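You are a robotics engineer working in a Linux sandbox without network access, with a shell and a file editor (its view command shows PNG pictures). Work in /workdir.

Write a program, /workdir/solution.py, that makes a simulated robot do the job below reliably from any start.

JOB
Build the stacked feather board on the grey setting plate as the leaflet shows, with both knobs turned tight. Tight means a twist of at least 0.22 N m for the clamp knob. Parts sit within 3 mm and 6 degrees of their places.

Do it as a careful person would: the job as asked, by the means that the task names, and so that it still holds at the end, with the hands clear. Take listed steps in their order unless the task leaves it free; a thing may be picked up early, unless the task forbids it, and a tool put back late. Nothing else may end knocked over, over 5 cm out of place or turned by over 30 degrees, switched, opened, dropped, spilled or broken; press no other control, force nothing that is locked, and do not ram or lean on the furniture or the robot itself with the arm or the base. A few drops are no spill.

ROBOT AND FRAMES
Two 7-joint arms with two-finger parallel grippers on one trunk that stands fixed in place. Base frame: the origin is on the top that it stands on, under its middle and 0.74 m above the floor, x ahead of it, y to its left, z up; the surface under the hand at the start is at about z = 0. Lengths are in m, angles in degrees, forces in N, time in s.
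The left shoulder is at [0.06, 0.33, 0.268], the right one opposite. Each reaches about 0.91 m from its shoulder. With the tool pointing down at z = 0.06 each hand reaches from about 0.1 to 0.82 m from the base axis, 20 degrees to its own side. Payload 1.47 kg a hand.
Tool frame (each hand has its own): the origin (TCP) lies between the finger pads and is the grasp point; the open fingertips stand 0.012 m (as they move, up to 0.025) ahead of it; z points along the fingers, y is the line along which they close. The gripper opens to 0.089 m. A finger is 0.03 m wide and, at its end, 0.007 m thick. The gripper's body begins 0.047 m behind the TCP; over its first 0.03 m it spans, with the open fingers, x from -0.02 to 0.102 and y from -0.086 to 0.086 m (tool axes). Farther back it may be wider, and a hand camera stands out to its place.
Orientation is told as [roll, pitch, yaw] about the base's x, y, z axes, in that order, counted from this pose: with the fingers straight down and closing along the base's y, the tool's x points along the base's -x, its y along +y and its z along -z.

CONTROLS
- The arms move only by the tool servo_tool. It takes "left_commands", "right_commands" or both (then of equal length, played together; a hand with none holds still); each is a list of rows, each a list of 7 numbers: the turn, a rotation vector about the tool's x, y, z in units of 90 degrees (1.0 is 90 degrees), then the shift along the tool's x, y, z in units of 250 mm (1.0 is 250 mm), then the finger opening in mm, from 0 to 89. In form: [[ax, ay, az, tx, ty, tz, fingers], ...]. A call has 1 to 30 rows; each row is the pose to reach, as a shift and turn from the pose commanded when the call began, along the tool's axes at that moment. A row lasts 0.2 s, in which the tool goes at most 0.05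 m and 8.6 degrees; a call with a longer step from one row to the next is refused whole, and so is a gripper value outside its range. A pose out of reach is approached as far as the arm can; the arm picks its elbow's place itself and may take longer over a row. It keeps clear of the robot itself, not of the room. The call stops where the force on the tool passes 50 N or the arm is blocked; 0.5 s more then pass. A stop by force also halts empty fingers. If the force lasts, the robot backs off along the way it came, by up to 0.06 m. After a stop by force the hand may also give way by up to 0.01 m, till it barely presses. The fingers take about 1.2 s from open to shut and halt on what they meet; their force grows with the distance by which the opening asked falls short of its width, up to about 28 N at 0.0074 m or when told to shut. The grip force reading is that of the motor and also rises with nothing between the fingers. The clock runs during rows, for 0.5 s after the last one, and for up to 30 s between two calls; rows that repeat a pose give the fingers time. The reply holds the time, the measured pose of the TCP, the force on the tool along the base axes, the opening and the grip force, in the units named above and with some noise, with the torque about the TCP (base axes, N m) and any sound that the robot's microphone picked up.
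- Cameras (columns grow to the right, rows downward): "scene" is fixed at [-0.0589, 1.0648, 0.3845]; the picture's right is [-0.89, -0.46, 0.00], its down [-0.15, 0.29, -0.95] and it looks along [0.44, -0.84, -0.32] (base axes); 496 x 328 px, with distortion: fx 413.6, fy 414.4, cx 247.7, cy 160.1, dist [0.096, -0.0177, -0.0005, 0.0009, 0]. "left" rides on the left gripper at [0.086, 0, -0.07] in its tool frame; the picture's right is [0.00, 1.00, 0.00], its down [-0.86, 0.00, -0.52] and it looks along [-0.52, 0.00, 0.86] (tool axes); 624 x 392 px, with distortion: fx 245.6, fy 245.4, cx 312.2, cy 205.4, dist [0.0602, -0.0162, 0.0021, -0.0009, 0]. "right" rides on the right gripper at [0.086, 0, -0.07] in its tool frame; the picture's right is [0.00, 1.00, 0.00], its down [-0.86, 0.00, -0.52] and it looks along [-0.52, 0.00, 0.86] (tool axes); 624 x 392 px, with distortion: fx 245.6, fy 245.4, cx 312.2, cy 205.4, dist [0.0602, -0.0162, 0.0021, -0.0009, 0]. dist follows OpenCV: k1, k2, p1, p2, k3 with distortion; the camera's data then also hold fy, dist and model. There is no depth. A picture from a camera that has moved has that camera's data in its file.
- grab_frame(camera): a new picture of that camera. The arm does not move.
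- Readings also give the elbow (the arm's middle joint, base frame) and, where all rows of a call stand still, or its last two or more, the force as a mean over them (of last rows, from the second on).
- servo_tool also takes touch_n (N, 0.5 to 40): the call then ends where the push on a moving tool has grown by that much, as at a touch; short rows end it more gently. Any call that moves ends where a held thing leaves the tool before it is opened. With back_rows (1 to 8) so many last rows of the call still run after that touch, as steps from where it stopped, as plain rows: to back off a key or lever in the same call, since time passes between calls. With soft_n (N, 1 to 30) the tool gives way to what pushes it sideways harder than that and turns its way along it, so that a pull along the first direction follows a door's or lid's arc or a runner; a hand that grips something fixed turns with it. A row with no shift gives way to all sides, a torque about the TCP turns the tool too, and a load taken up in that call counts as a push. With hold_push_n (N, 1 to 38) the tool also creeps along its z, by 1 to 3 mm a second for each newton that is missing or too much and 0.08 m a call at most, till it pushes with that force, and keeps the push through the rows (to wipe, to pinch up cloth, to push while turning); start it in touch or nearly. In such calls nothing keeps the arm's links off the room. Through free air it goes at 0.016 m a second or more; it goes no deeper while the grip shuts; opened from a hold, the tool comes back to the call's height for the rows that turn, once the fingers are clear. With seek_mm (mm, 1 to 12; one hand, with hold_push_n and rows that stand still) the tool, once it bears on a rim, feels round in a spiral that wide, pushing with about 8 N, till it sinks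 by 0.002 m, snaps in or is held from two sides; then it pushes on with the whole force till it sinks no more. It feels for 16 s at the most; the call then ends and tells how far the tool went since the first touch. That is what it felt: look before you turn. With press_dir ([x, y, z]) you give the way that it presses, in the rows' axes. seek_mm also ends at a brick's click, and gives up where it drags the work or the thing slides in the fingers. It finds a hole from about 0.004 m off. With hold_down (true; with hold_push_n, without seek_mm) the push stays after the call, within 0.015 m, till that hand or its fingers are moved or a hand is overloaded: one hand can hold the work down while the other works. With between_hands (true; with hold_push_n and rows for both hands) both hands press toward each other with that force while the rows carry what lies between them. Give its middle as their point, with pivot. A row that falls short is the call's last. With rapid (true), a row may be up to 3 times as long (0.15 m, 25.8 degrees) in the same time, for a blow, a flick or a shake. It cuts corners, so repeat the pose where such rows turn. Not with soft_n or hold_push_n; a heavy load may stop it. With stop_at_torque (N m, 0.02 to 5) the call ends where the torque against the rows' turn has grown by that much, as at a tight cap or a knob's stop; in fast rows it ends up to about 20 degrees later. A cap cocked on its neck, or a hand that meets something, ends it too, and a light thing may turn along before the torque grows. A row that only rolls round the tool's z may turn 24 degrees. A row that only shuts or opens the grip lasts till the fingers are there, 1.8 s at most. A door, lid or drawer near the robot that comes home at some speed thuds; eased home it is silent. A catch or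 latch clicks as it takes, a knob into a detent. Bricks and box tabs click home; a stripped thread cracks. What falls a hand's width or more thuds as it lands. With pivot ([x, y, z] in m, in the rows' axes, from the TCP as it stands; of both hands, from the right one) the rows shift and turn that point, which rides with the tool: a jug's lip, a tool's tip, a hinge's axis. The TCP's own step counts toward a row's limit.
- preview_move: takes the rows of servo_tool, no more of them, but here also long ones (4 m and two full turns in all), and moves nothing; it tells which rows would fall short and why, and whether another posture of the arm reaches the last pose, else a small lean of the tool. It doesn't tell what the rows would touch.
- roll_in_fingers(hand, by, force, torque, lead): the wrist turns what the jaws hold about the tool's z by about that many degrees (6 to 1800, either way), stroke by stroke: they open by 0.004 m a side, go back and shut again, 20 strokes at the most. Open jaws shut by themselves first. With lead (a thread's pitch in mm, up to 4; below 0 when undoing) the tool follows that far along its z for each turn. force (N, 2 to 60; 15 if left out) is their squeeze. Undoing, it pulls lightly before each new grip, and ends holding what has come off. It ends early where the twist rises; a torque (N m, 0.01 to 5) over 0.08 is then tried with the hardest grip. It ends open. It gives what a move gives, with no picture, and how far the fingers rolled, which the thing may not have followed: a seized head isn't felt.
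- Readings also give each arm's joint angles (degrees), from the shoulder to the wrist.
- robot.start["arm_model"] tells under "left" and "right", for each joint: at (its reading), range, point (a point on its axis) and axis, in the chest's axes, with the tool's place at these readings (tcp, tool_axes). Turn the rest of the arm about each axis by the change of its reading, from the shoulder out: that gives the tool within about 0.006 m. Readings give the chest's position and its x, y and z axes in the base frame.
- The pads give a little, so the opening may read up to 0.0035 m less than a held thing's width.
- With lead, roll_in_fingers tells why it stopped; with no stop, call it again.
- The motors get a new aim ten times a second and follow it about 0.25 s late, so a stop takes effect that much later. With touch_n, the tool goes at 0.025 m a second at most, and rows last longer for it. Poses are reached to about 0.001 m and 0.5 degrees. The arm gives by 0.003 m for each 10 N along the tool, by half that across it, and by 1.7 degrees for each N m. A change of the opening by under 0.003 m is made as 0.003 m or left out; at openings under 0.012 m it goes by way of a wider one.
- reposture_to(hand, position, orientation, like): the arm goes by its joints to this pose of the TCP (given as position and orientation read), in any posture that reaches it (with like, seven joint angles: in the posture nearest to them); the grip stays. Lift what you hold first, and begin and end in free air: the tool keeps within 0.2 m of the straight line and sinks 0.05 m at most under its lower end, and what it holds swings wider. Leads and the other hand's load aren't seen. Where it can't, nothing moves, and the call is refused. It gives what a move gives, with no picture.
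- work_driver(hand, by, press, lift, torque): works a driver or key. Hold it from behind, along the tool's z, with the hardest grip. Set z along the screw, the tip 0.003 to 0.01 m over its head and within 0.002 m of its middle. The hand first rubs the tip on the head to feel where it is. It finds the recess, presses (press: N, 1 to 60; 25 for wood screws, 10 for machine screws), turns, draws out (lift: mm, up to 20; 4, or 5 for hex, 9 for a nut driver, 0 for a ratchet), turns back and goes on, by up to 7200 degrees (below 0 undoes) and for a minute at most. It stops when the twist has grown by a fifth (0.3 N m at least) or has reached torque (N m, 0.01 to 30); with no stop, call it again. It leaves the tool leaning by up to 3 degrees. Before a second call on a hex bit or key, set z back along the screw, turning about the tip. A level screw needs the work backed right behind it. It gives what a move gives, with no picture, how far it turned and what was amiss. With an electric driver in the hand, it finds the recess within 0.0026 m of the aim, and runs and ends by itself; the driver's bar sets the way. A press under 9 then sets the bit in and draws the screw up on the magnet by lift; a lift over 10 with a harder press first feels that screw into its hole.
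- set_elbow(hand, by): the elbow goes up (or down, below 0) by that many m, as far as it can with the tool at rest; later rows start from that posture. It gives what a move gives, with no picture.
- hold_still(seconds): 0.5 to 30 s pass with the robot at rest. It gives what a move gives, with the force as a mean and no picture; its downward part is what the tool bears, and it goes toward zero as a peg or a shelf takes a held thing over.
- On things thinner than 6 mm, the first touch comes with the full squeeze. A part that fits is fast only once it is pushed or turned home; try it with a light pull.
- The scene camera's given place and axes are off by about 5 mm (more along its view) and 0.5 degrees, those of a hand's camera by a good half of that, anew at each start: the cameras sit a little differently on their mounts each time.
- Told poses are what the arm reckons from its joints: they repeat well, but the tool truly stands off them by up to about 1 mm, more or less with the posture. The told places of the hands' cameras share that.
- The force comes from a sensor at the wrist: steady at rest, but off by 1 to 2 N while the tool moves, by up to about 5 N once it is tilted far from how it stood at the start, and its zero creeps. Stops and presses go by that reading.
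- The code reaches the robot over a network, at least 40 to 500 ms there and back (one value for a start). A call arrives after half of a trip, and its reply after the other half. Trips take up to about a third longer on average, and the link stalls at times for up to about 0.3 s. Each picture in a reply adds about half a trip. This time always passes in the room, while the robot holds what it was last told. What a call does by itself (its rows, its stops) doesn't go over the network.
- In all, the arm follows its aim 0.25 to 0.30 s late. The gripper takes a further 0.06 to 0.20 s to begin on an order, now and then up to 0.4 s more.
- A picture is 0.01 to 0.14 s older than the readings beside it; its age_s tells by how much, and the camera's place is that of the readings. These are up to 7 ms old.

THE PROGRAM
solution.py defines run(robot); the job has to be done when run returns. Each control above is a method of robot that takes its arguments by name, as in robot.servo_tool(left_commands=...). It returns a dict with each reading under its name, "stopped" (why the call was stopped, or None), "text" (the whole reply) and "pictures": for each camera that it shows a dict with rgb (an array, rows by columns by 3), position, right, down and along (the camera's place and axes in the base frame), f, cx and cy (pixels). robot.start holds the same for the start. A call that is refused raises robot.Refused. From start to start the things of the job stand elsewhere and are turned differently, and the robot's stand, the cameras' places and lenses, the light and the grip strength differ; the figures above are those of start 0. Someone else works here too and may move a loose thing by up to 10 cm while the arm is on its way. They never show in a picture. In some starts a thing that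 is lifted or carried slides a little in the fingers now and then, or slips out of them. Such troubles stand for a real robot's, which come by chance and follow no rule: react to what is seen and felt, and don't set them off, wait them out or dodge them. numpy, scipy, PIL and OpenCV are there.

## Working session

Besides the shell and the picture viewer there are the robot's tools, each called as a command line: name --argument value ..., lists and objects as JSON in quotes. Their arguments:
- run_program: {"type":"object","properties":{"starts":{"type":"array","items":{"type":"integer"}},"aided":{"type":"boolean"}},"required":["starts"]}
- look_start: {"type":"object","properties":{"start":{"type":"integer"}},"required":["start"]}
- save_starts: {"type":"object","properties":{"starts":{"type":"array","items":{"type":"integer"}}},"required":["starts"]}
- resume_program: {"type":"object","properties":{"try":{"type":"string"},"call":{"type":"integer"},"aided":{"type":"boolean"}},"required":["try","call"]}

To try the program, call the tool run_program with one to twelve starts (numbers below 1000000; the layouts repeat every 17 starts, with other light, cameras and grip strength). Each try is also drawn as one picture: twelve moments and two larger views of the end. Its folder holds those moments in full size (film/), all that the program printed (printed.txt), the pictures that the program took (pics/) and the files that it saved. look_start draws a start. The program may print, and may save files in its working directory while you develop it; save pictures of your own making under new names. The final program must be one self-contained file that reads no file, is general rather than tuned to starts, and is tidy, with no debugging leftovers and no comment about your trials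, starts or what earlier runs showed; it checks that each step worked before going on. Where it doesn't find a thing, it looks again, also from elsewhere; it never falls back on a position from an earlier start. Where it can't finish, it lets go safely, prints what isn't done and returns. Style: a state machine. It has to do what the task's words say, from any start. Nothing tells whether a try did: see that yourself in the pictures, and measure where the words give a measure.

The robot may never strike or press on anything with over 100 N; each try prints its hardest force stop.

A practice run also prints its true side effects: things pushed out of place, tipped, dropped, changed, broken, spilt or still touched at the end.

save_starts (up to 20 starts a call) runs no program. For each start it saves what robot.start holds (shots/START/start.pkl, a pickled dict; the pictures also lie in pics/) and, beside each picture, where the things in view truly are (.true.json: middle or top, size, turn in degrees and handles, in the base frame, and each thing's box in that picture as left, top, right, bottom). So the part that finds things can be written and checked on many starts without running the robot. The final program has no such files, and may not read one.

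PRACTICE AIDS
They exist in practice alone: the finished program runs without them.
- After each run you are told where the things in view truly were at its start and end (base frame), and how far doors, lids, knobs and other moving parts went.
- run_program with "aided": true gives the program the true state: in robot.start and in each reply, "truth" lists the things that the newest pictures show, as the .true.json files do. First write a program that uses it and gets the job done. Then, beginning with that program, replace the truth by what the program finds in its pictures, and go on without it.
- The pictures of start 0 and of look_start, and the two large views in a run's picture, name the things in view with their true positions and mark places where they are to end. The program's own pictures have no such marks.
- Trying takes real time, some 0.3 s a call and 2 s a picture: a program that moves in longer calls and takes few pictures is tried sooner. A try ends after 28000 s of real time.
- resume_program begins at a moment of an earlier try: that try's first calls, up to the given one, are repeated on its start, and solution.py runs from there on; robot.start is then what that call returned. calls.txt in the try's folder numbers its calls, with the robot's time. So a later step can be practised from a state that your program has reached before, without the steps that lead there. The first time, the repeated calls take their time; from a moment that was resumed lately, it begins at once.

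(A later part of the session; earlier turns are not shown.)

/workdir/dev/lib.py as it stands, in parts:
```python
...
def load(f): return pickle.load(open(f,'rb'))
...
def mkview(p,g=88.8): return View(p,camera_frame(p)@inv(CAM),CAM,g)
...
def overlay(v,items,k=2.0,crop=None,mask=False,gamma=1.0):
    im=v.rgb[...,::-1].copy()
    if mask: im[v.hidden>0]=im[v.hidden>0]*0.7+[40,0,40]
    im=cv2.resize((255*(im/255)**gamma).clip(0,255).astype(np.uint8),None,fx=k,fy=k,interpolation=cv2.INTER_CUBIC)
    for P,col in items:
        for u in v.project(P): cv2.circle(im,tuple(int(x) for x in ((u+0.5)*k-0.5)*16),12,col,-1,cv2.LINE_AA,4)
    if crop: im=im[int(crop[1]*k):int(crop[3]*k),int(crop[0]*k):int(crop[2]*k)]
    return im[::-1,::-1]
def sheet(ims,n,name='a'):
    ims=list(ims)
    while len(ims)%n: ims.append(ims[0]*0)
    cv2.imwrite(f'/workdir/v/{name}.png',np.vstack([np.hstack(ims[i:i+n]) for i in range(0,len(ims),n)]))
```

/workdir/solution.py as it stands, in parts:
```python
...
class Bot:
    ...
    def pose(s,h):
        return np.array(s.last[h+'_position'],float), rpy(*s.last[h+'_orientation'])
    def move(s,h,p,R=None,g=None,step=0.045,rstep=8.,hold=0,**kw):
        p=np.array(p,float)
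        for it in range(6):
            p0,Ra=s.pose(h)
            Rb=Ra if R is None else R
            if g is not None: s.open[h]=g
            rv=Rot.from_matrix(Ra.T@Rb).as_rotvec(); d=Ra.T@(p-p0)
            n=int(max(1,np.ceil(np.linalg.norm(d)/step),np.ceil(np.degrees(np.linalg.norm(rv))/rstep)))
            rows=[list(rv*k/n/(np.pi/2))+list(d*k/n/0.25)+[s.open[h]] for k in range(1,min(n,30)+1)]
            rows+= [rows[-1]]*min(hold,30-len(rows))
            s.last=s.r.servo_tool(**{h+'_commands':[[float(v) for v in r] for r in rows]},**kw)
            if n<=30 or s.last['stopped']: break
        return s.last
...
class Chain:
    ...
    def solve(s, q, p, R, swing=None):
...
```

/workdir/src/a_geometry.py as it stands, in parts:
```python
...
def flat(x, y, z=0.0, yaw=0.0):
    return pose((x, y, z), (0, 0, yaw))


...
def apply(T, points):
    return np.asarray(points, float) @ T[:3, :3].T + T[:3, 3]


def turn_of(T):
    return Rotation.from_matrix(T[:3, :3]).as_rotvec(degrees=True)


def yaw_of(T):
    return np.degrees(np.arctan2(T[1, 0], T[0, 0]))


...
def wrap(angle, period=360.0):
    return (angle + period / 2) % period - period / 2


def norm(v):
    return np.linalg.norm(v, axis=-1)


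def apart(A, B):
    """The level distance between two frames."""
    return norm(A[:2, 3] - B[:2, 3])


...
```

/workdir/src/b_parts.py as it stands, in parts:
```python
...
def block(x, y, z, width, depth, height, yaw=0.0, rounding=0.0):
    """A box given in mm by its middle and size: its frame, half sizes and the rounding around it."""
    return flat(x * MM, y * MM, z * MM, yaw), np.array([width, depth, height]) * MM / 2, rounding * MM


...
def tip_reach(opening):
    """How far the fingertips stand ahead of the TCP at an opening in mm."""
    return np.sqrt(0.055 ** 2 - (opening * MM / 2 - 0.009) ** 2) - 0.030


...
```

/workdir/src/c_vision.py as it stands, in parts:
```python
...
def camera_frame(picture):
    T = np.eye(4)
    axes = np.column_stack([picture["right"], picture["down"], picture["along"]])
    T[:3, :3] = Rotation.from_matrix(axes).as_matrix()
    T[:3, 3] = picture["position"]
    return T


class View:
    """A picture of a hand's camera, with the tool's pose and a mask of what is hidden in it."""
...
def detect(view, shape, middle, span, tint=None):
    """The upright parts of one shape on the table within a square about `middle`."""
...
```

View /workdir/start0/pics/000_scene.png

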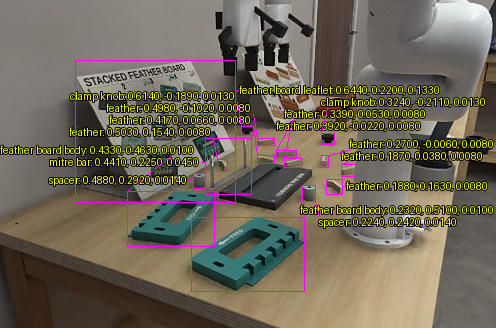

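View /workdir/start0/pics/000_left.png

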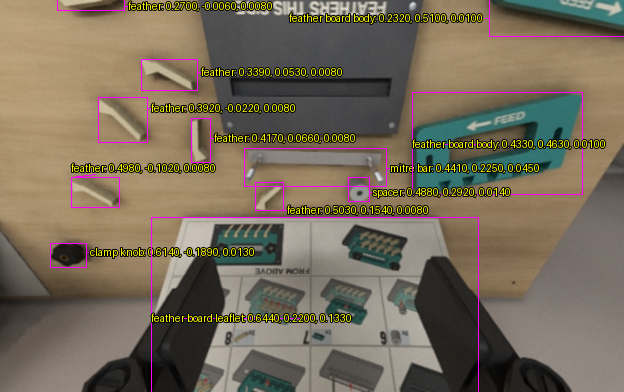

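```bash
cd /workdir; ls runs/003_start0 runs/004_start0 runs/005_start9 v; cat dev/fitplate.py; python -c "
import pickle,pprint
s=pickle.load(open('shots/0/start.pkl','rb'))
pprint.pprint({k:v for k,v in s.items() if k not in('pictures','text')},width=200)
print({k:(v if k!='rgb' else v.shape) for k,v in s['pictures']['left'].items()})
"; cat shots/0/pics/000_left.true.json | head -c 1500
```

```text
runs/003_start0:
b0.pkl
b1.pkl
b2.pkl
calls.txt
f0.pkl
f1.pkl
f2.pkl
film
film.png
leaf0.pkl
leaf1.pkl
leaf2.pkl
leaf3.pkl
leaf4.pkl
leaf5.pkl
pics
plate0.pkl
plate1.pkl
plate2.pkl
printed.txt
solution.py

runs/004_start0:
bar0.pkl
bar1.pkl
bar2.pkl
calls.txt
film
film.png
h0.pkl
h1.pkl
h1l.pkl
h2.pkl
h3_0.pkl
h3_16.pkl
h3_28.pkl
h3_45.pkl
h3_65.pkl
h3_89.pkl
h3l_0.pkl
h3l_16.pkl
h3l_28.pkl
h3l_45.pkl
h3l_65.pkl
h3l_89.pkl
k0.pkl
k1.pkl
k3.pkl
k4.pkl
pics
pl0.pkl
pl1.pkl
pl2.pkl
printed.txt
solution.py
sp0.pkl

runs/005_start9:
cal_0.12_150.pkl
cal_0.12_240.pkl
cal_0.12_330.pkl
cal_0.12_60.pkl
cal_0.2_150.pkl
cal_0.2_240.pkl
cal_0.2_330.pkl
cal_0.2_60.pkl
calls.txt
film
film.png
pics
printed.txt
solution.py

v:
a.png
b.png
b0.png
b1.png
b2.png
f0.png
f1.png
f2.png
leaf0.png
leaf1.png
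leaf2.png
leaf3.png
leaf4.png
leaf5.png
plate0.png
plate1.png
plate2.png
s0_left.png
s0_right.png
s0_scene.png
s1_left.png
s1_right.png
s1_scene.png
s2_left.png
s2_right.png
s2_scene.png
s3_left.png
s3_right.png
s3_scene.png
scenes1.png
scenes2.png
from fitdev import *
def model(sh,step=4):
    W,D,gw,gd,gy,z=sh
    return np.vstack([rim(oblong(W,D),z,step),rim(oblong(gw,gd,0,0,gy),z,step,True)])
def run(files,c):
    vs=[V(load(f)['pic']) for f in files]; ms=[finger_mask(v,0.0888,CAM) for v in vs]
    sh0=np.array([230,138,191,19.6,15,18.])
    x=np.zeros(6+3+5)
    def un(x): return pose(x[:3]*MM,x[3:6]), flat(c[0]+x[6]*MM,c[1]+x[7]*MM,0,-90+x[8]), np.r_[sh0[:5]+x[9:],18]
    E0=model(sh0); 
    def pts(sh):
        E=E0.copy(); n=len(rim(oblong(*sh0[:2]),18,4))
        E[:n,0]*=sh[0]/sh0[0]; E[:n,1]*=sh[1]/sh0[1]; E[n:,0]*=sh[2]/sh0[2]; E[n:,1]=(E[n:,1]-sh0[4]*MM)*sh[3]/sh0[3]+sh[4]*MM; return E
    for L in (7,4,3,2,2):
        M,T,sh=un(x); ob=[]
        for v,m in zip(vs,ms): v.T=v.told@M; ob.append(edges(v,T,pts(sh),L,m))
        def res(x,cat=True):
            M,T,sh=un(x); P=apply(T,pts(sh)[:,:3])
            r=[((v.project(P,v.told@M)-u)*n).sum(1)[ok] for v,(u,n,ok) in zip(vs,ob)]
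            return np.concatenate(r) if cat else r
        x=least_squares(res,x,loss='cauchy',f_scale=0.15*L).x
    print(x[:6],'plate',un(x)[1][:2,3],x[8],'shape',un(x)[2])
    print([ (len(r),round(np.median(np.abs(r)),2)) for r in res(x,False)])
    # per-view offsets
    M,T,sh=un(x)
    for f,v,(u,n,ok) in zip(files,vs,ob):
        P=pts(sh)[:,:3]
        rr=lambda y:((v.project(apply(flat(*y[:3]*MM)@T@flat(0,0,0,y[3]),P))-u)*n).sum(1)[ok]
        y=least_squares(rr,np.zeros(4),loss='cauchy',f_scale=0.2); print(f[-16:],y.x,np.median(np.abs(rr(y.x))))
    o=[draw(v,[u[ok]],[(0,0,255)],None,1.2) for v,(u,n,ok) in zip(vs,ob)]
    cv2.imwrite('../v/a.png',np.vstack([np.hstack(o[i:i+2]) for i in (0,2,4)]))
run(['../runs/003_start0/%s.pkl'%n for n in ('plate0','plate1','plate2','f0','f1')]+['../runs/004_start0/%s.pkl'%n for n in ('pl0','pl1','pl2','bar1')],(0.343,0.22))
run(sorted(glob.glob('../runs/005_start9/cal*.pkl')),(0.335,0.569))
{'arm_model': {'left': {'at': [81.43, -40.1, -49.49, 129.02, -29.77, 80.97, -135.21],
                        'axis': [[0.0, 0.0, -1.0],
                                 [0.9888, 0.1489, 0.0],
                                 [0.0959, -0.6369, -0.765],
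                                 [0.5557, 0.6719, -0.4897],
                                 [-0.702, 0.6948, 0.1566],
                                 [0.7035, 0.7107, 0.0009],
                                 [-0.0009, -0.0004, 1.0]],
                        'point': [[0.06, 0.33, 0.0], [0.06, 0.33, 0.0], [0.0319, 0.5166, 0.2242], [0.0752, 0.4968, 0.2461], [0.3502, 0.2787, 0.259], [0.3502, 0.2787, 0.259], [0.4043, 0.2253, 0.162]],
                        'range': [[-175.0, 175.0], [-116.0, 118.0], [-175.0, 175.0], [-3.0, 181.0], [-175.0, 175.0], [-95.0, 178.0], [-175.0, 175.0]],
                        'slides': [False, False, False, False, False, False, False],
                        'tcp': [0.4044, 0.2253, 0.0122],
                        'tool_axes': [[-1.0, -0.0014, -0.0009], [-0.0014, 1.0, 0.0004], [0.0009, 0.0004, -1.0]]},
               'right': {'at': [26.32, -2.12, 5.49, 112.69, 0.21, 69.46, -148.28],
                         'axis': [[0.0, 0.0, 1.0],
                                  [-0.4433, 0.8964, 0.0],
                                  [-0.0331, -0.0164, 0.9993],
                                  [-0.527, 0.8498, -0.0035],
                                  [0.7963, 0.4923, -0.3515],
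                                  [-0.5259, 0.8505, -0.0001],
                                  [-0.0005, -0.0004, -1.0]],
                         'point': [[0.06, -0.33, 0.0],
                                   [0.06, -0.33, 0.0],
                                   [0.0503, -0.3348, 0.2928],
                                   [0.0949, -0.3071, 0.2948],
                                   [0.3906, -0.1239, 0.2469],
                                   [0.3906, -0.1239, 0.2469],
                                   [0.4552, -0.084, 0.1499]],
                         'range': [[-175.0, 175.0], [-116.0, 118.0], [-175.0, 175.0], [-3.0, 181.0], [-175.0, 175.0], [-95.0, 178.0], [-175.0, 175.0]],
                         'slides': [False, False, False, False, False, False, False],
                         'tcp': [0.4551, -0.0841, 0.0001],
                         'tool_axes': [[-1.0, -0.0003, 0.0005], [-0.0003, 1.0, -0.0004], [-0.0005, -0.0004, -1.0]]}},
 'chest axes': [[1.0, 0.0004, 0.0], [-0.0004, 1.0, 0.0], [0.0, 0.0, 1.0]],
 'chest position': [-0.0, 0.0001, 0.2679],
 'left_elbow': [0.0749, 0.497, 0.5142],
 'left_finger_force': 0.0,
 'left_ft_force': [0.0, 0.0, 0.0],
 'left_joint angles': [81.4, -40.1, -49.5, 129.0, -29.8, 81.0, -135.2],
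 'left_moment': [0.0, 0.0, 0.0],
 'left_opening': 0.0888,
 'left_orientation': [0.0, 0.0, 0.1],
 'left_position': [0.4043, 0.2255, 0.2801],
 'right_elbow': [0.0951, -0.3071, 0.5631],
 'right_finger_force': 0.1,
 'right_ft_force': [0.0, 0.0, 0.0],
 'right_joint angles': [26.3, -2.1, 5.5, 112.7, 0.2, 69.5, -148.3],
 'right_moment': [0.0, 0.0, 0.0],
 'right_opening': 0.0888,
 'right_orientation': [0.0, 0.0, 0.0],
 'right_position': [0.4552, -0.0838, 0.2678],
 'stopped': None,
 't': 0.0}
{'position': array([0.3175, 0.2254, 0.3491]), 'right': array([-0.0018,  1.    , -0.    ]), 'down': array([0.8561, 0.0016, 0.5169]), 'along': array([ 5.169e-01,  8.000e-04, -8.561e-01]), 'f': 245.6, 'cx': 312.2, 'cy': 205.4, 'fy': 245.4, 'dist': array([ 0.0602, -0.0162,  0.0021, -0.0009,  0.    ]), 'model': 'radial', 'age_s': 0.049, 'rgb': (392, 624, 3)}
{"time_s": 0.0, "things": [{"name": "mitre bar", "centre": [0.441, 0.225, 0.045], "size": [0.19, 0.019, 0.089], "yaw": -91.0, "tilt": 0, "foot_top_z": [0.0, 0.089], "box": [244, 148, 386, 186]}, {"name": "feather board body", "centre": [0.232, 0.51, 0.01], "size": [0.19, 0.11, 0.019], "yaw": -99.0, "tilt": 0, "foot_top_z": [0.0, 0.019], "box": [489, -3, 650, 36]}, {"name": "feather", "centre": [0.392, -0.022, 0.008], "size": [0.032, 0.049, 0.016], "yaw": 152.0, "tilt": 0, "foot_top_z": [0.0, 0.016], "box": [98, 97, 147, 142]}, {"name": "feather", "centre": [0.503, 0.154, 0.008], "size": [0.032, 0.049, 0.016], "yaw": -108.0, "tilt": 0, "foot_top_z": [0.0, 0.016], "box": [255, 182, 283, 210]}, {"name": "feather", "centre": [0.339, 0.053, 0.008], "size": [0.032, 0.049, 0.016], "yaw": -179.0, "tilt": 0, "foot_top_z": [0.0, 0.016], "box": [141, 59, 197, 90]}, {"name": "feather", "centre": [0.188, 0.163, 0.008], "size": [0.032, 0.049, 0.016], "yaw":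 -107.0, "tilt": 0, "foot_top_z": [0.0, 0.016]}, {"name": "feather board body", "centre": [0.433, 0.463, 0.01], "size": [0.19, 0.11, 0.019], "yaw": 103.0, "tilt": 0, "foot_top_z": [0.0, 0.019], "box": [412, 92, 582, 194]}, {"name": "feather", "centre": [0.417, 0.066, 0.008], "size": [0.032, 0.049, 0.016], "yaw": -73.0, "tilt": 0, "foot_top_z": [0.0, 0.016], "box": [191, 118, 210, 162]}, {"name": "feather", "centre": [0.187, 0.038, 0.008], "size": [0.032, 0.049, 0.016], "yaw": 179.0, "tilt": 0, "foot_top_z": [0.0, 0.016]}, {"name": "feath
```

```bash
cd /workdir/dev; cat > t.py <<'E'
from lib import *
ims=[]
for f in ['003_start0/leaf1','003_start0/leaf3','003_start0/f0','003_start0/b0','005_start9/cal_0.12_150','004_start0/k0']:
    d=load(f'../runs/{f}.pkl'); v=mkview(d['pic']); ims.append(overlay(v,[],1.25)); print(f,v.tool[:3,3],yaw_of(v.tool@inv(DOWN)))
sheet(ims,2)
E
python t.py
```

```text
003_start0/leaf1 [0.605 0.32  0.252] -0.15761531224656472
003_start0/leaf3 [0.563 0.121 0.173] -0.33747255554523564
003_start0/f0 [0.348 0.053 0.095] -0.162471922509332
003_start0/b0 [0.469 0.465 0.095] 0.25071623723673353
005_start9/cal_0.12_150 [0.34  0.62  0.119] 149.9110816871673
004_start0/k0 [ 0.36  -0.2    0.055] 19.805627162099647
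```

View /workdir/v/a.png

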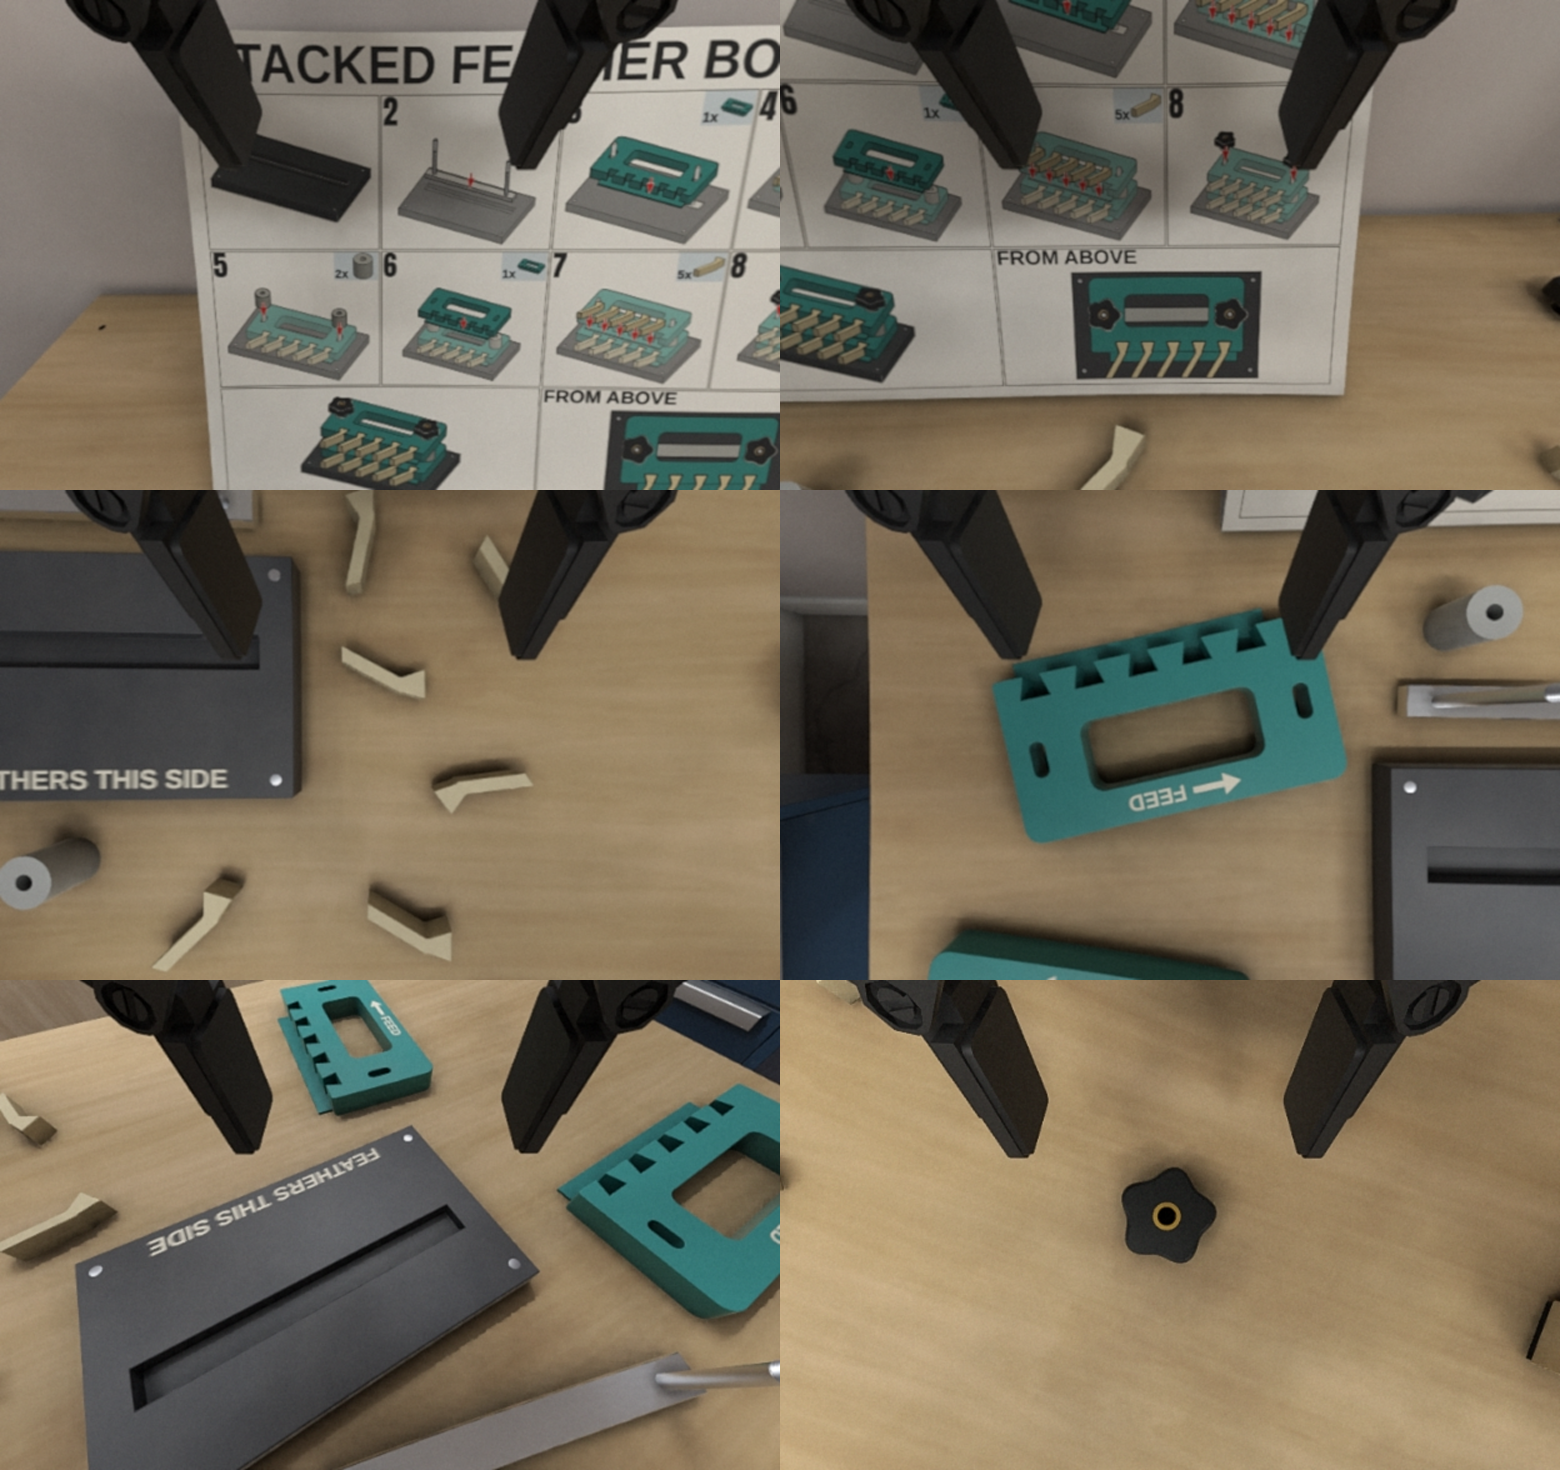

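```bash
cd /workdir; grep -i -E "touch|stop|short" runs/004_start0/printed.txt runs/005_start9/printed.txt | cut -c1-500 | head -12; head -12 runs/005_start9/calls.txt | cut -c1-220; cd dev; cat > t.py <<'E'
from lib import *
for s in range(0,17,3):
    st=load(f'../shots/{s}/start.pkl')
    for h in ('left','right'):
        T=np.eye(4); T[:3,:3]=Rotation.from_euler('xyz',st[h+'_orientation'],degrees=True).as_matrix(); T[:3,3]=st[h+'_position']; T=T@DOWN
        M=inv(T)@camera_frame(st['pictures'][h]); D=inv(CAM)@M
        print(s,h,M[:3,3]*1000,turn_of(D),st[h+'_position'],st[h+'_orientation'],st['pictures'][h]['f'], st['pictures'][h]['rgb'].shape)
sc=[cv2.imread(f'../shots/{s}/pics/000_scene.png') for s in (4,8,11,13,14,9)]
sheet([cv2.resize(i,(620,410)) for i in sc],3)
E
python t.py
```

```text
runs/004_start0/printed.txt:{'stopped': None, 'text': 'every row is in reach', 'every row is in reach': '', 'pictures': {}}
runs/004_start0/printed.txt:{'stopped': None, 'text': "left hand would fall short: row 2, 3 (row 2: the arm would meet the robot's body; short by 0.034 m and 0.0 degrees; no clear posture reaches the last pose from here)", 'left hand would fall short': "row 2, 3 (row 2: the arm would meet the robot's body; short by 0.034 m and 0.0 degrees; no clear posture reaches the last pose from here)", 'pictures': {}}
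runs/004_start0/printed.txt:{'stopped': None, 'text': 'every row is in reach', 'every row is in reach': '', 'pictures': {}}
runs/004_start0/printed.txt:{'stopped': None, 'text': 'left hand would fall short: row 2 (row 2: the arm would meet the other arm; short by 0.571 m and 0.0 degrees; no clear posture reaches the last pose from here)', 'left hand would fall short': 'row 2 (row 2: the arm would meet the other arm; short by 0.571 m and 0.0 degrees; no clear posture reaches the last pose from here)', 'pictures': {}}
runs/004_start0/printed.txt:{'stopped': None, 'text': 'left hand would fall short: row 1 (row 1: the arm would meet the other arm; short by 0.074 m and 0.0 degrees; no clear posture reaches the last pose from here; it does with the tool turned by [-30.0, 0.0, 0.0] degrees about the base axes)', 'left hand would fall short': 'row 1 (row 1: the arm would meet the other arm; short by 0.074 m and 0.0 degrees; no clear posture reaches the last pose from here; it does with the tool turned by [-30.0, 0
runs/004_start0/printed.txt:h0 [ 0.33  -0.02   0.281] [0.3343, -0.0337, 0.2821] [0.1, -40.0, 87.3] stopped in row 7 (right hand): the arm was blocked (forearm on something outside); the commanded pose is now the measured one [126.3, -102.5, -57.1, 144.2, -72.7, 79.1, -175.7]
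runs/004_start0/printed.txt:stops so far: 1
runs/005_start9/printed.txt:down touch t 31.7 err mm [-0.2  0.1  0.4] deg [-0.14 -0.04 -0.  ] [-45.7, -1.8, -4.8, 147.5, -0.1, 34.4, -80.4] [-0.1, 0.1, 0.0] None
runs/005_start9/printed.txt:down touch t 32.7 err mm [-0.   0.3  0.1] deg [-0.14 -0.04 -0.  ] [-45.6, -1.1, -4.9, 147.6, 0.0, 33.6, -80.4] [0.0, -0.1, 0.0] None
runs/005_start9/printed.txt:down touch t 33.8 err mm [ 0.7 -0.5  0.2] deg [-0.14 -0.04 -0.  ] [-45.5, -0.5, -4.8, 147.8, 0.1, 32.8, -80.4] [0.1, 0.1, -0.1] None
runs/005_start9/printed.txt:down touch t 34.9 err mm [ 0.1 -0.7  0.5] deg [-0.14 -0.04 -0.  ] [-45.5, 0.0, -4.8, 148.0, 0.2, 32.0, -80.5] [0.0, 0.1, 0.1] None
runs/005_start9/printed.txt:down touch t 36.0 err mm [ 0.2 -0.4  0.5] deg [-0.14 -0.04 -0.  ] [-45.5, 0.7, -4.9, 148.1, 0.3, 31.3, -80.6] [0.1, 0.0, 0.0] None
1 3.6 s reposture_to
2 9.0 s reposture_to
3 10.3 s hold_still
4 11.7 s hold_still
5 13.0 s servo_tool
6 14.3 s hold_still
7 15.6 s servo_tool
8 16.9 s hold_still
9 18.2 s servo_tool
10 19.6 s hold_still
11 20.7 s servo_tool
12 21.8 s servo_tool
0 left [ 86.8     0.051 -69.   ] [-0.023 -0.002 -0.004] [0.4043, 0.2255, 0.2801] [0.0, 0.0, 0.1] 245.6 (392, 624, 3)
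0 right [ 84.8  -0.6 -70.8] [ 0.036 -0.023 -0.074] [0.4552, -0.0838, 0.2678] [0.0, 0.0, 0.0] 245.6 (392, 624, 3)
3 left [ 86.601  -0.349 -69.3  ] [0.095 0.064 0.149] [0.4264, 0.1807, 0.2603] [0.0, 0.0, 0.1] 245.6 (392, 624, 3)
3 right [ 85.2   0.6 -70.4] [0.054 0.001 0.13 ] [0.4161, -0.2034, 0.3213] [0.0, 0.0, 0.0] 245.6 (392, 624, 3)
6 left [ 86.68    0.    -68.951] [-0.064  0.047  0.038] [0.3866, 0.2542, 0.3057] [0.0, -0.1, 0.0] 245.6 (392, 624, 3)
6 right [ 84.446  -0.294 -70.506] [-0.056 -0.027  0.021] [0.3824, -0.0849, 0.326] [0.0, 0.2, -0.2] 245.6 (392, 624, 3)
9 left [ 86.379  -0.3   -69.351] [ 0.049 -0.015  0.007] [0.3727, 0.521, 0.3394] [0.0, -0.1, 0.0] 245.6 (392, 624, 3)
9 right [ 84.9   1.2 -70.4] [-0.041  0.005 -0.017] [0.4629, 0.0096, 0.326] [0.0, 0.0, 0.0] 245.6 (392, 624, 3)
12 left [ 85.779   0.2   -69.55 ] [ 0.02   0.074 -0.008] [0.4111, 0.2126, 0.3209] [0.0, -0.1, 0.0] 245.6 (392, 624, 3)
12 right [ 87.3    -0.148 -70.3  ] [-0.039 -0.004  0.016] [0.3827, -0.0818, 0.2998] [0.0, 0.0, 0.1] 245.6 (392, 624, 3)
15 left [ 86.8     0.031 -68.9  ] [-0.018 -0.06   0.022] [0.3766, 0.1078, 0.3028] [-0.1, 0.0, 0.1] 245.6 (392, 624, 3)
15 right [ 84.9    -0.171 -70.4  ] [-0.01  -0.03   0.024] [0.3788, -0.2654, 0.3492] [-0.1, 0.0, -0.1] 245.6 (392, 624, 3)
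```

View /workdir/v/a.png

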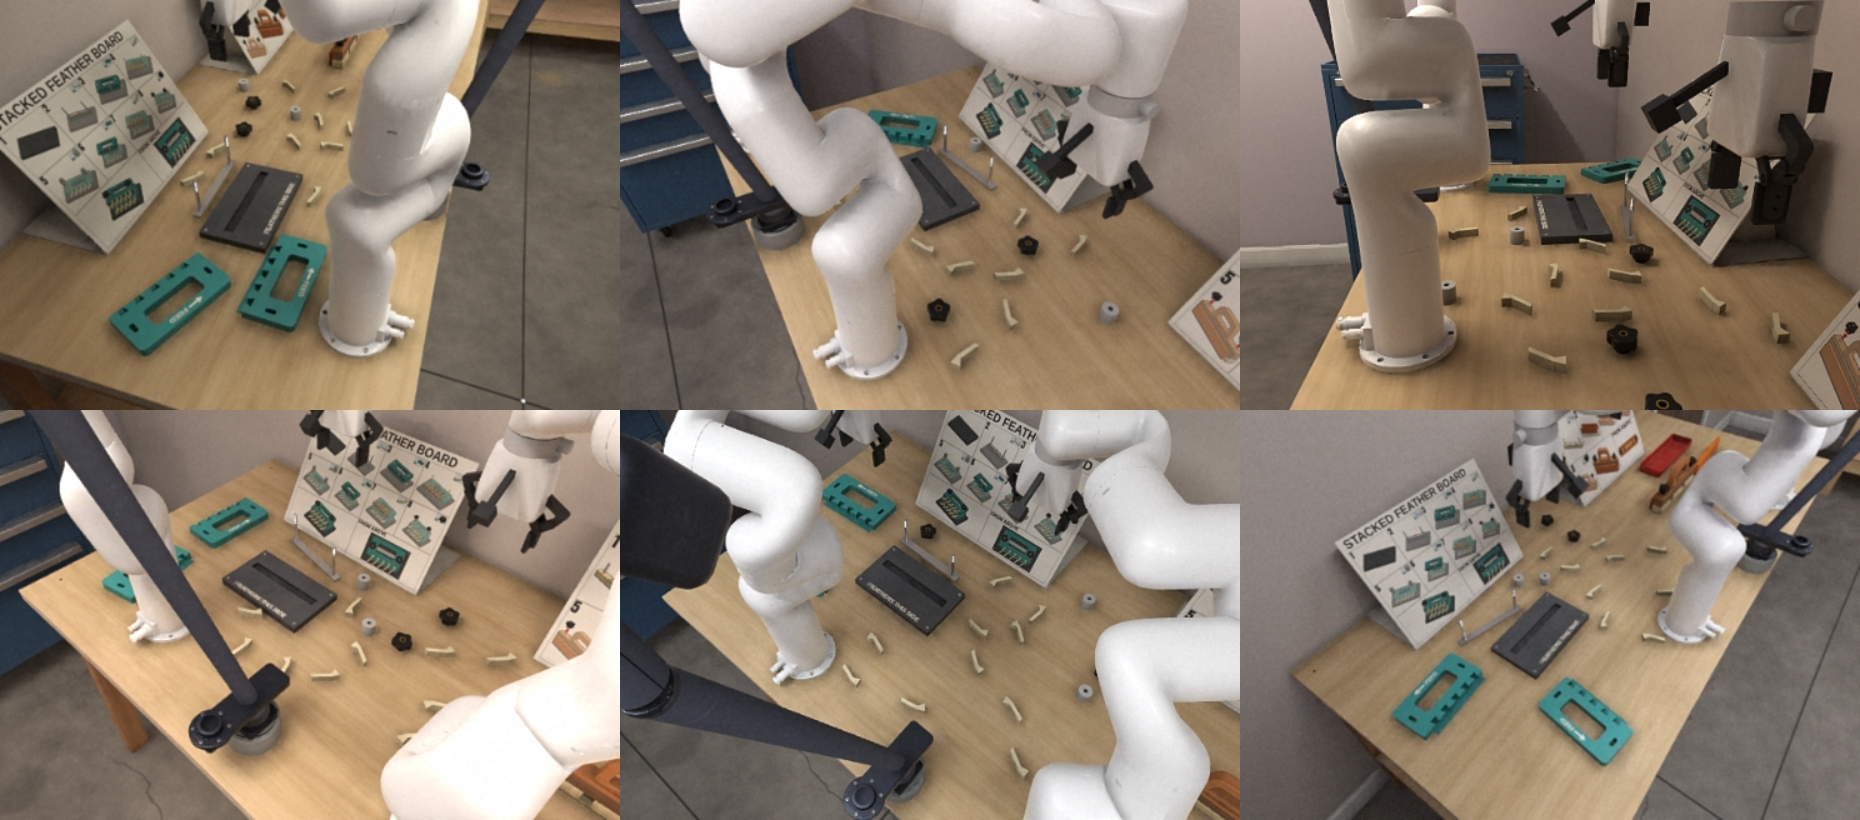

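```bash
cd /workdir; cat > src/d_arm.py <<'E'


# ------------------------------------------------------------------ keeping clear
# Things in the room are rounded boxes (see block); what moves is rows of balls: x, y, z, radius.

class Solids:
    def __init__(self, boxes):
        frames = np.array([inv(T) for T, _, _ in boxes])
        self.turns, self.shifts = frames[:, :3, :3], frames[:, :3, 3:]
        self.halves = np.array([half for _, half, _ in boxes])[..., None]
        self.roundings = np.array([rounding for _, _, rounding in boxes])[:, None]

    def gap(self, balls):
        outside = np.maximum(np.abs(self.turns @ balls[:, :3].T + self.shifts) - self.halves, 0)
        return (np.sqrt((outside ** 2).sum(1)) - self.roundings - balls[:, 3]).min()


def carried(T, balls):
    return np.column_stack([apply(T, balls[:, :3]), balls[:, 3]])


@functools.lru_cache(None)
def hand_balls(opening):
    """The hand in the tool's frame at an opening in mm."""
    half, tip = opening / 2, tip_reach(opening) / MM
    balls = [(0, 0, -140, 42), (94, 0, -86, 20), (72, 0, -98, 14), (50, 0, -108, 14), (-45, 0, -105, 20)]
    for side in (1, -1):
        balls += [(x, side * (half + 3.5), tip - z, 3.5) for x in (-11.5, -6, 0, 6, 11.5) for z in (3.5, 9)]
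        balls += [(x, side * (half + 6.5), tip - z, 6.5) for x in (-8.5, 0, 8.5) for z in (18.5, 28, 38)]
        balls += [(0, side * (half + 18), tip - 52, 18), (0, side * (36 + half * 0.7), -52, 19),
                  (0, side * 24, -77, 32), (0, side * 22, -110, 38)]
    return np.array(balls) * MM


# ------------------------------------------------------------------ the arms

class Fault(Exception):
    """Something did not go as planned; the state machine decides what follows."""


class Chain:
    """An arm's kinematics."""

    MARGIN = np.array([10, 8, 10, 3, 10, 8, 7])

    def __init__(self, start, hand):
        model, chest = start["arm_model"][hand], np.array(start["chest position"])
        self.rest, self.limits = np.array(model["at"]), np.array(model["range"])
        self.points = np.array(model["point"]) + chest
        self.axes = np.array(model["axis"]) / norm(model["axis"])[:, None]
        self.tool = pose(model["tcp"] + chest,
                         Rotation.from_matrix(np.transpose(model["tool_axes"])).as_rotvec(degrees=True))
        self.base = self.points[0, :2]

    def forward(self, joints):
        """The tool's frame, and a point on each joint's axis and its direction."""
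        T, points, axes = np.eye(4), [], []
        for point, axis, angle in zip(self.points, self.axes, joints - self.rest):
            points.append(T[:3, :3] @ point + T[:3, 3])
            axes.append(T[:3, :3] @ axis)
            step = pose(turn=axis * angle)
            step[:3, 3] = point - step[:3, :3] @ point
            T = T @ step
        return T @ self.tool, np.array(points), np.array(axes)

    def follow(self, joints, goal, swing=None):
        """The nearest joint angles that reach the goal; swing tilts the elbow's axis by so many degrees."""
        for _ in range(30):
            T, points, axes = self.forward(joints)
            error = np.r_[goal[:3, 3] - T[:3, 3], 0.3 * np.radians(turn_of(goal @ inv(T)))]
            slope = np.vstack([np.cross(axes, T[:3, 3] - points).T, 0.3 * axes.T])
            if swing is not None:
                error = np.r_[error, 0.2 * (np.sin(np.radians(swing)) - axes[3, 2])]
                slope = np.vstack([slope, 0.2 * np.cross(axes, axes[3])[:, 2] * (np.arange(7) < 3)])
            if norm(error) < 3e-4:
                return joints
            step = np.degrees(slope.T @ np.linalg.solve(slope @ slope.T + 2e-4 * np.eye(len(error)), error))
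            joints = joints + step * min(1, 20 / np.abs(step).max())
        return None

    def posture(self, goal, swing):
        """Joint angles for the goal with the elbow up, or None."""
        wrist = apply(goal, (0, 0, -0.2))[:2] - self.base
        far = norm(wrist)
        if not 0.13 < far < 0.73:
            return None
        joints = np.array([np.degrees(np.arctan2(wrist[1], wrist[0])) * self.axes[0, 2],
                           130 * (far - 0.35), 0, 205 - 190 * far, 0, 45, 0])
        T, _, axes = self.forward(joints)
        joints[6] = np.degrees(np.arctan2(np.cross(T[:3, 0], goal[:3, 0]) @ axes[6], T[:3, 0] @ goal[:3, 0]))
        joints = self.follow(joints, goal, swing)
        if joints is not None:
            joints[::2] = wrap(joints[::2])
        return joints if self.allows(joints) else None

    def allows(self, joints):
        return joints is not None and np.all((joints > self.limits[:, 0] + self.MARGIN)
                                             & (joints < self.limits[:, 1] - self.MARGIN))

    def balls(self, joints):
        """The tool's frame, and the links from the shoulder to the wrist as balls."""
        T, points, axes = self.forward(joints)
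        middles = [*np.linspace(points[1], points[2], 5), points[3],
                   *np.linspace(points[4] - 0.3 * axes[4], points[4], 5), points[6] - 0.06 * axes[6]]
        return T, np.column_stack([middles, [0.07] * 6 + [0.055] * 6])

    def column(self):
        """The arm's foot, with its flange."""
        x, y = self.base / MM
        return [block(x, y, 135, 0, 0, 270, 0, 52), block(x, y, 4, 0, 0, 0, 0, 30)] + [
            block(x, y, 4, 110, 44, 0, yaw, 5) for yaw in (0, 45, 90, 135)]


class Arm:
    """One arm: its latest readings, the pose it was told to take, and its ways of moving."""

    def __init__(self, robot, hand):
        self.robot, self.hand = robot, hand
        self.chain = Chain(robot.start, hand)
        self.read(robot.start)
        self.aim, self.opening = self.pose, 89.0
        self.told_mount = inv(self.pose) @ camera_frame(robot.start["pictures"][hand])
        self.mount = self.told_mount

    def read(self, reply):
        def value(name):
            return np.array(reply[f"{self.hand}_{name}"], float)

        turn = Rotation.from_euler("xyz", value("orientation"), degrees=True).as_rotvec(degrees=True)
        self.pose = pose(value("position"), turn) @ DOWN
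        self.joints, self.gap, self.moment = value("joint angles"), value("opening") / MM, value("moment")
        self.force = value("mean force" if f"{self.hand}_mean force" in reply else "ft_force")
        self.stopped, self.text = reply["stopped"], reply.get("text", "")

    def view_of(self, picture):
        return View(picture, camera_frame(picture) @ inv(self.told_mount), self.mount, self.gap)

    def look(self):
        return self.view_of(self.robot.grab_frame(camera=self.hand)["pictures"][self.hand])

    def rows(self, poses):
        steps = [inv(self.aim) @ T for T in poses]
        return {self.hand + "_commands": [np.r_[turn_of(step) / 90, step[:3, 3] / 0.25, self.opening].tolist()
                                          for step in steps]}

    def servo(self, poses, **options):
        self.read(self.robot.servo_tool(**self.rows(poses), **options))
        self.aim = self.pose if self.stopped else poses[-1]

    def line(self, goal, step):
        change = inv(self.aim) @ goal
        shift, turn = change[:3, 3], turn_of(change)
        count = int(np.ceil(max(norm(shift) / step, norm(turn) / 7, 1)))
        return [self.aim @ pose(shift * k / count, turn * k / count) for k in range(1, count + 1)]

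    def glide(self, goal, step=0.02):
        """Goes straight to the goal through free air."""
        poses = self.line(goal, step)
        for first in range(0, len(poses), 30):
            self.servo(poses[first:first + 30])
            if self.stopped or apart(self.pose, self.aim) > 0.005:
                raise Fault(f"the {self.hand} hand did not get there ({self.stopped})")

    def can_glide(self, goal):
        return "fall short" not in self.robot.preview_move(**self.rows(self.line(goal, 0.03)))["text"]

    def set_fingers(self, opening):
        self.opening = float(opening)
        self.servo([self.aim] * 3)

    def reposture(self, joints, goal):
        angles = Rotation.from_matrix((goal @ DOWN)[:3, :3]).as_euler("xyz", degrees=True)
        self.read(self.robot.reposture_to(hand=self.hand, position=goal[:3, 3].tolist(),
                                          orientation=angles.tolist(), like=joints.tolist()))
        self.aim = self.pose if self.stopped else goal
        if self.stopped:
            raise Fault(f"the {self.hand} arm was stopped ({self.stopped})")
E
cat > dev/survey_run.py <<'E'

import pickle
def run(robot):
    arms={h:Arm(robot,h) for h in ('left','right')}
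    out=[]
    def go(a,x,y,z,yaw):
        T=flat(x,y,z,yaw)@DOWN
        for sw in (0,15,-15,30,-30):
            q=a.chain.posture(T,sw)
            if q is not None: break
        else: print('no posture',a.hand,x,y,yaw); return False
        try: a.reposture(q,T)
        except robot.Refused as e: print('refused',a.hand,x,y,yaw,e); return False
        return True
    def snap(a,tag):
        r=robot.grab_frame(camera=a.hand); p=r['pictures'][a.hand]
        out.append(dict(hand=a.hand,tag=tag,pic=p,pose=a.pose,joints=a.joints,truth=r.get('truth')))
        return a.view_of(p)
    def park(a):
        s=1 if a.hand=='left' else -1
        go(a,a.chain.base[0]+0.28*np.cos(1.15),a.chain.base[1]+s*0.28*np.sin(1.15),0.3,s*66+180)
    L,R=arms['left'],arms['right']
    park(R)
    plate=None
    def findplate(v):
        c=[(sc*f.match,f.pose) for f,sc in detect(v,PLATE,(0.35,v.tool[1,3]),0.25) if sc>0.75 and f.seen>0.7]
        return max(c,key=lambda t:t[0])[1] if c else None
    plate=findplate(L.view_of(robot.start['pictures']['left']))
    for y in (0.04,0.21,0.38,0.55,0.72,0.85):
        if plate is not None and y>plate[1,3]+0.33: break
        if go(L,0.34,y,0.26,90):
            v=snap(L,'survey')
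            if plate is None: plate=findplate(v)
    print('plate',plate[:2,3])
    def cal(a):
        for dx,dy,z,yaw in ((0.0,0.03,0.17,90),(0.03,0,0.13,180),(0.0,-0.03,0.17,-90),(0.03,0.0,0.2,20)):
            if go(a,plate[0,3]+dx,plate[1,3]+dy,z,yaw): snap(a,'cal')
    cal(L)
    park(L)
    for y in (0.04,-0.13,-0.30,-0.47):
        if y<plate[1,3]-0.62: break
        if go(R,0.34,y,0.26,-90): snap(R,'survey')
    if plate[1,3]<0.25: cal(R)
    st={k:v for k,v in robot.start.items()}
    pickle.dump(dict(start=st,views=out),open('survey.pkl','wb'))
E
cat src/[a-d]_*.py dev/survey_run.py > solution.py
```

```text
(no output)
```

run_program --starts '[0,8]' --aided true

```text
start 0: the program ran to its end; ended at 52 s after 32 calls; force stops 0; side effects: none; picture: runs/007_start0/film.png
truly, at the start (base frame, m): mitre bar middle [0.441, 0.225, 0.045], turned -91.0 degrees; feather board body middle [0.232, 0.51, 0.01], turned -99.0 degrees; feather middle [0.392, -0.022, 0.008], turned 152.0 degrees; feather middle [0.503, 0.154, 0.008], turned -108.0 degrees; feather middle [0.339, 0.053, 0.008], turned -179.0 degrees; feather middle [0.188, 0.163, 0.008], turned -107.0 degrees; feather board body middle [0.433, 0.463, 0.01], turned 103.0 degrees; feather middle [0.417, 0.066, 0.008], turned -73.0 degrees; feather middle [0.187, 0.038, 0.008], turned 179.0 degrees; feather middle [0.27, -0.006, 0.008], turned 37.0 degrees; feather middle [0.498, -0.102, 0.008], turned 166.0 degrees; spacer middle [0.224, 0.242, 0.014], turned -171.0 degrees; spacer middle [0.488, 0.292, 0.014], turned -143.0 degrees; clamp knob middle [0.324, -0.211, 0.013], turned 79.0 degrees; clamp knob middle [0.614, -0.189, 0.013], turned 53.0 degrees; feather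 board leaflet middle [0.644, 0.22, 0.133], turned -90.0 degrees
truly, at the end (base frame, m): mitre bar middle [0.441, 0.225, 0.045], turned -91.0 degrees; feather board body middle [0.232, 0.51, 0.01], turned -99.0 degrees; feather middle [0.392, -0.022, 0.008], turned 152.0 degrees; feather middle [0.503, 0.154, 0.008], turned -108.0 degrees; feather middle [0.339, 0.053, 0.008], turned -179.0 degrees; feather middle [0.188, 0.163, 0.008], turned -107.0 degrees; feather board body middle [0.433, 0.463, 0.01], turned 103.0 degrees; feather middle [0.417, 0.066, 0.008], turned -73.0 degrees; feather middle [0.187, 0.038, 0.008], turned 179.0 degrees; feather middle [0.27, -0.006, 0.008], turned 37.0 degrees; feather middle [0.498, -0.102, 0.008], turned 166.0 degrees; spacer middle [0.224, 0.242, 0.014], turned -171.0 degrees; spacer middle [0.488, 0.292, 0.014], turned -143.0 degrees; clamp knob middle [0.324, -0.211, 0.013], turned 79.0 degrees; clamp knob middle [0.614, -0.189, 0.013], turned 53.0 degrees; feather board leaflet middle [0.644, 0.22, 0.133], turned -90.0 degrees
plate [0.33527222 0.22336199]

start 8: the program crashed; ended at 16 s after 13 calls; force stops 0; side effects: none; picture: runs/007_start8/film.png
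truly, at the start (base frame, m): mitre bar middle [0.451, -0.015, 0.045], turned -79.0 degrees; feather middle [0.238, -0.186, 0.008], turned -128.0 degrees; feather middle [0.141, 0.03, 0.008], turned 175.0 degrees; feather middle [0.351, -0.328, 0.008], turned -86.0 degrees; feather middle [0.461, -0.216, 0.008], turned -34.0 degrees; feather board body middle [0.377, 0.203, 0.01], turned -41.0 degrees; feather middle [0.518, -0.335, 0.008], turned -42.0 degrees; feather middle [0.279, -0.268, 0.008], turned 102.0 degrees; feather middle [0.189, -0.429, 0.008], turned 126.0 degrees; feather middle [0.3, -0.398, 0.008], turned -175.0 degrees; spacer middle [0.454, -0.482, 0.014], turned -156.0 degrees; spacer middle [0.512, 0.041, 0.014], turned 81.0 degrees; clamp knob middle [0.425, -0.291, 0.013], turned -14.0 degrees; clamp knob middle [0.191, -0.337, 0.013], turned -14.0 degrees; feather board leaflet middle [0.644, -0.03, 0.133], turned -90.0 degrees; handle knob middle [0.33, -0.673, 0.076], turned -90.0 degrees
truly, at the end (base frame, m): mitre bar middle [0.451, -0.015, 0.045], turned -79.0 degrees; feather board body middle [0.187, 0.188, 0.01], turned -98.0 degrees; feather middle [0.238, -0.186, 0.008], turned -128.0 degrees; feather middle [0.205, 0.002, 0.008], turned -175.0 degrees; feather middle [0.141, 0.03, 0.008], turned 175.0 degrees; feather middle [0.351, -0.328, 0.008], turned -86.0 degrees; feather middle [0.461, -0.216, 0.008], turned -34.0 degrees; feather board body middle [0.377, 0.203, 0.01], turned -41.0 degrees; feather middle [0.158, -0.15, 0.008], turned 18.0 degrees; feather middle [0.518, -0.335, 0.008], turned -42.0 degrees; feather middle [0.279, -0.268, 0.008], turned 102.0 degrees; feather middle [0.189, -0.429, 0.008],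 turned 126.0 degrees; feather middle [0.3, -0.398, 0.008], turned -175.0 degrees; spacer middle [0.454, -0.482, 0.014], turned -156.0 degrees; spacer middle [0.512, 0.041, 0.014], turned 81.0 degrees; clamp knob middle [0.425, -0.291, 0.013], turned -14.0 degrees
Traceback (most recent call last):
  File "solution.py", line 600, in run
    print('plate',plate[:2,3])
                  ~~~~~^^^^^^
TypeError: 'NoneType' object is not subscriptable
```

```bash
cd /workdir; python - <<'E'
s=open('dev/survey_run.py').read()
s=s.replace("""    plate=findplate(L.view_of(robot.start['pictures']['left']))
""","""    for y,yaw in ((0.13,0),(0.5,0)):
        if plate is None and go(L,0.30,y,0.26,yaw): plate=findplate(snap(L,'find'))
""")
open('dev/survey_run.py','w').write(s)
E
cat src/[a-d]_*.py dev/survey_run.py > solution.py
```

```text
(no output)
```

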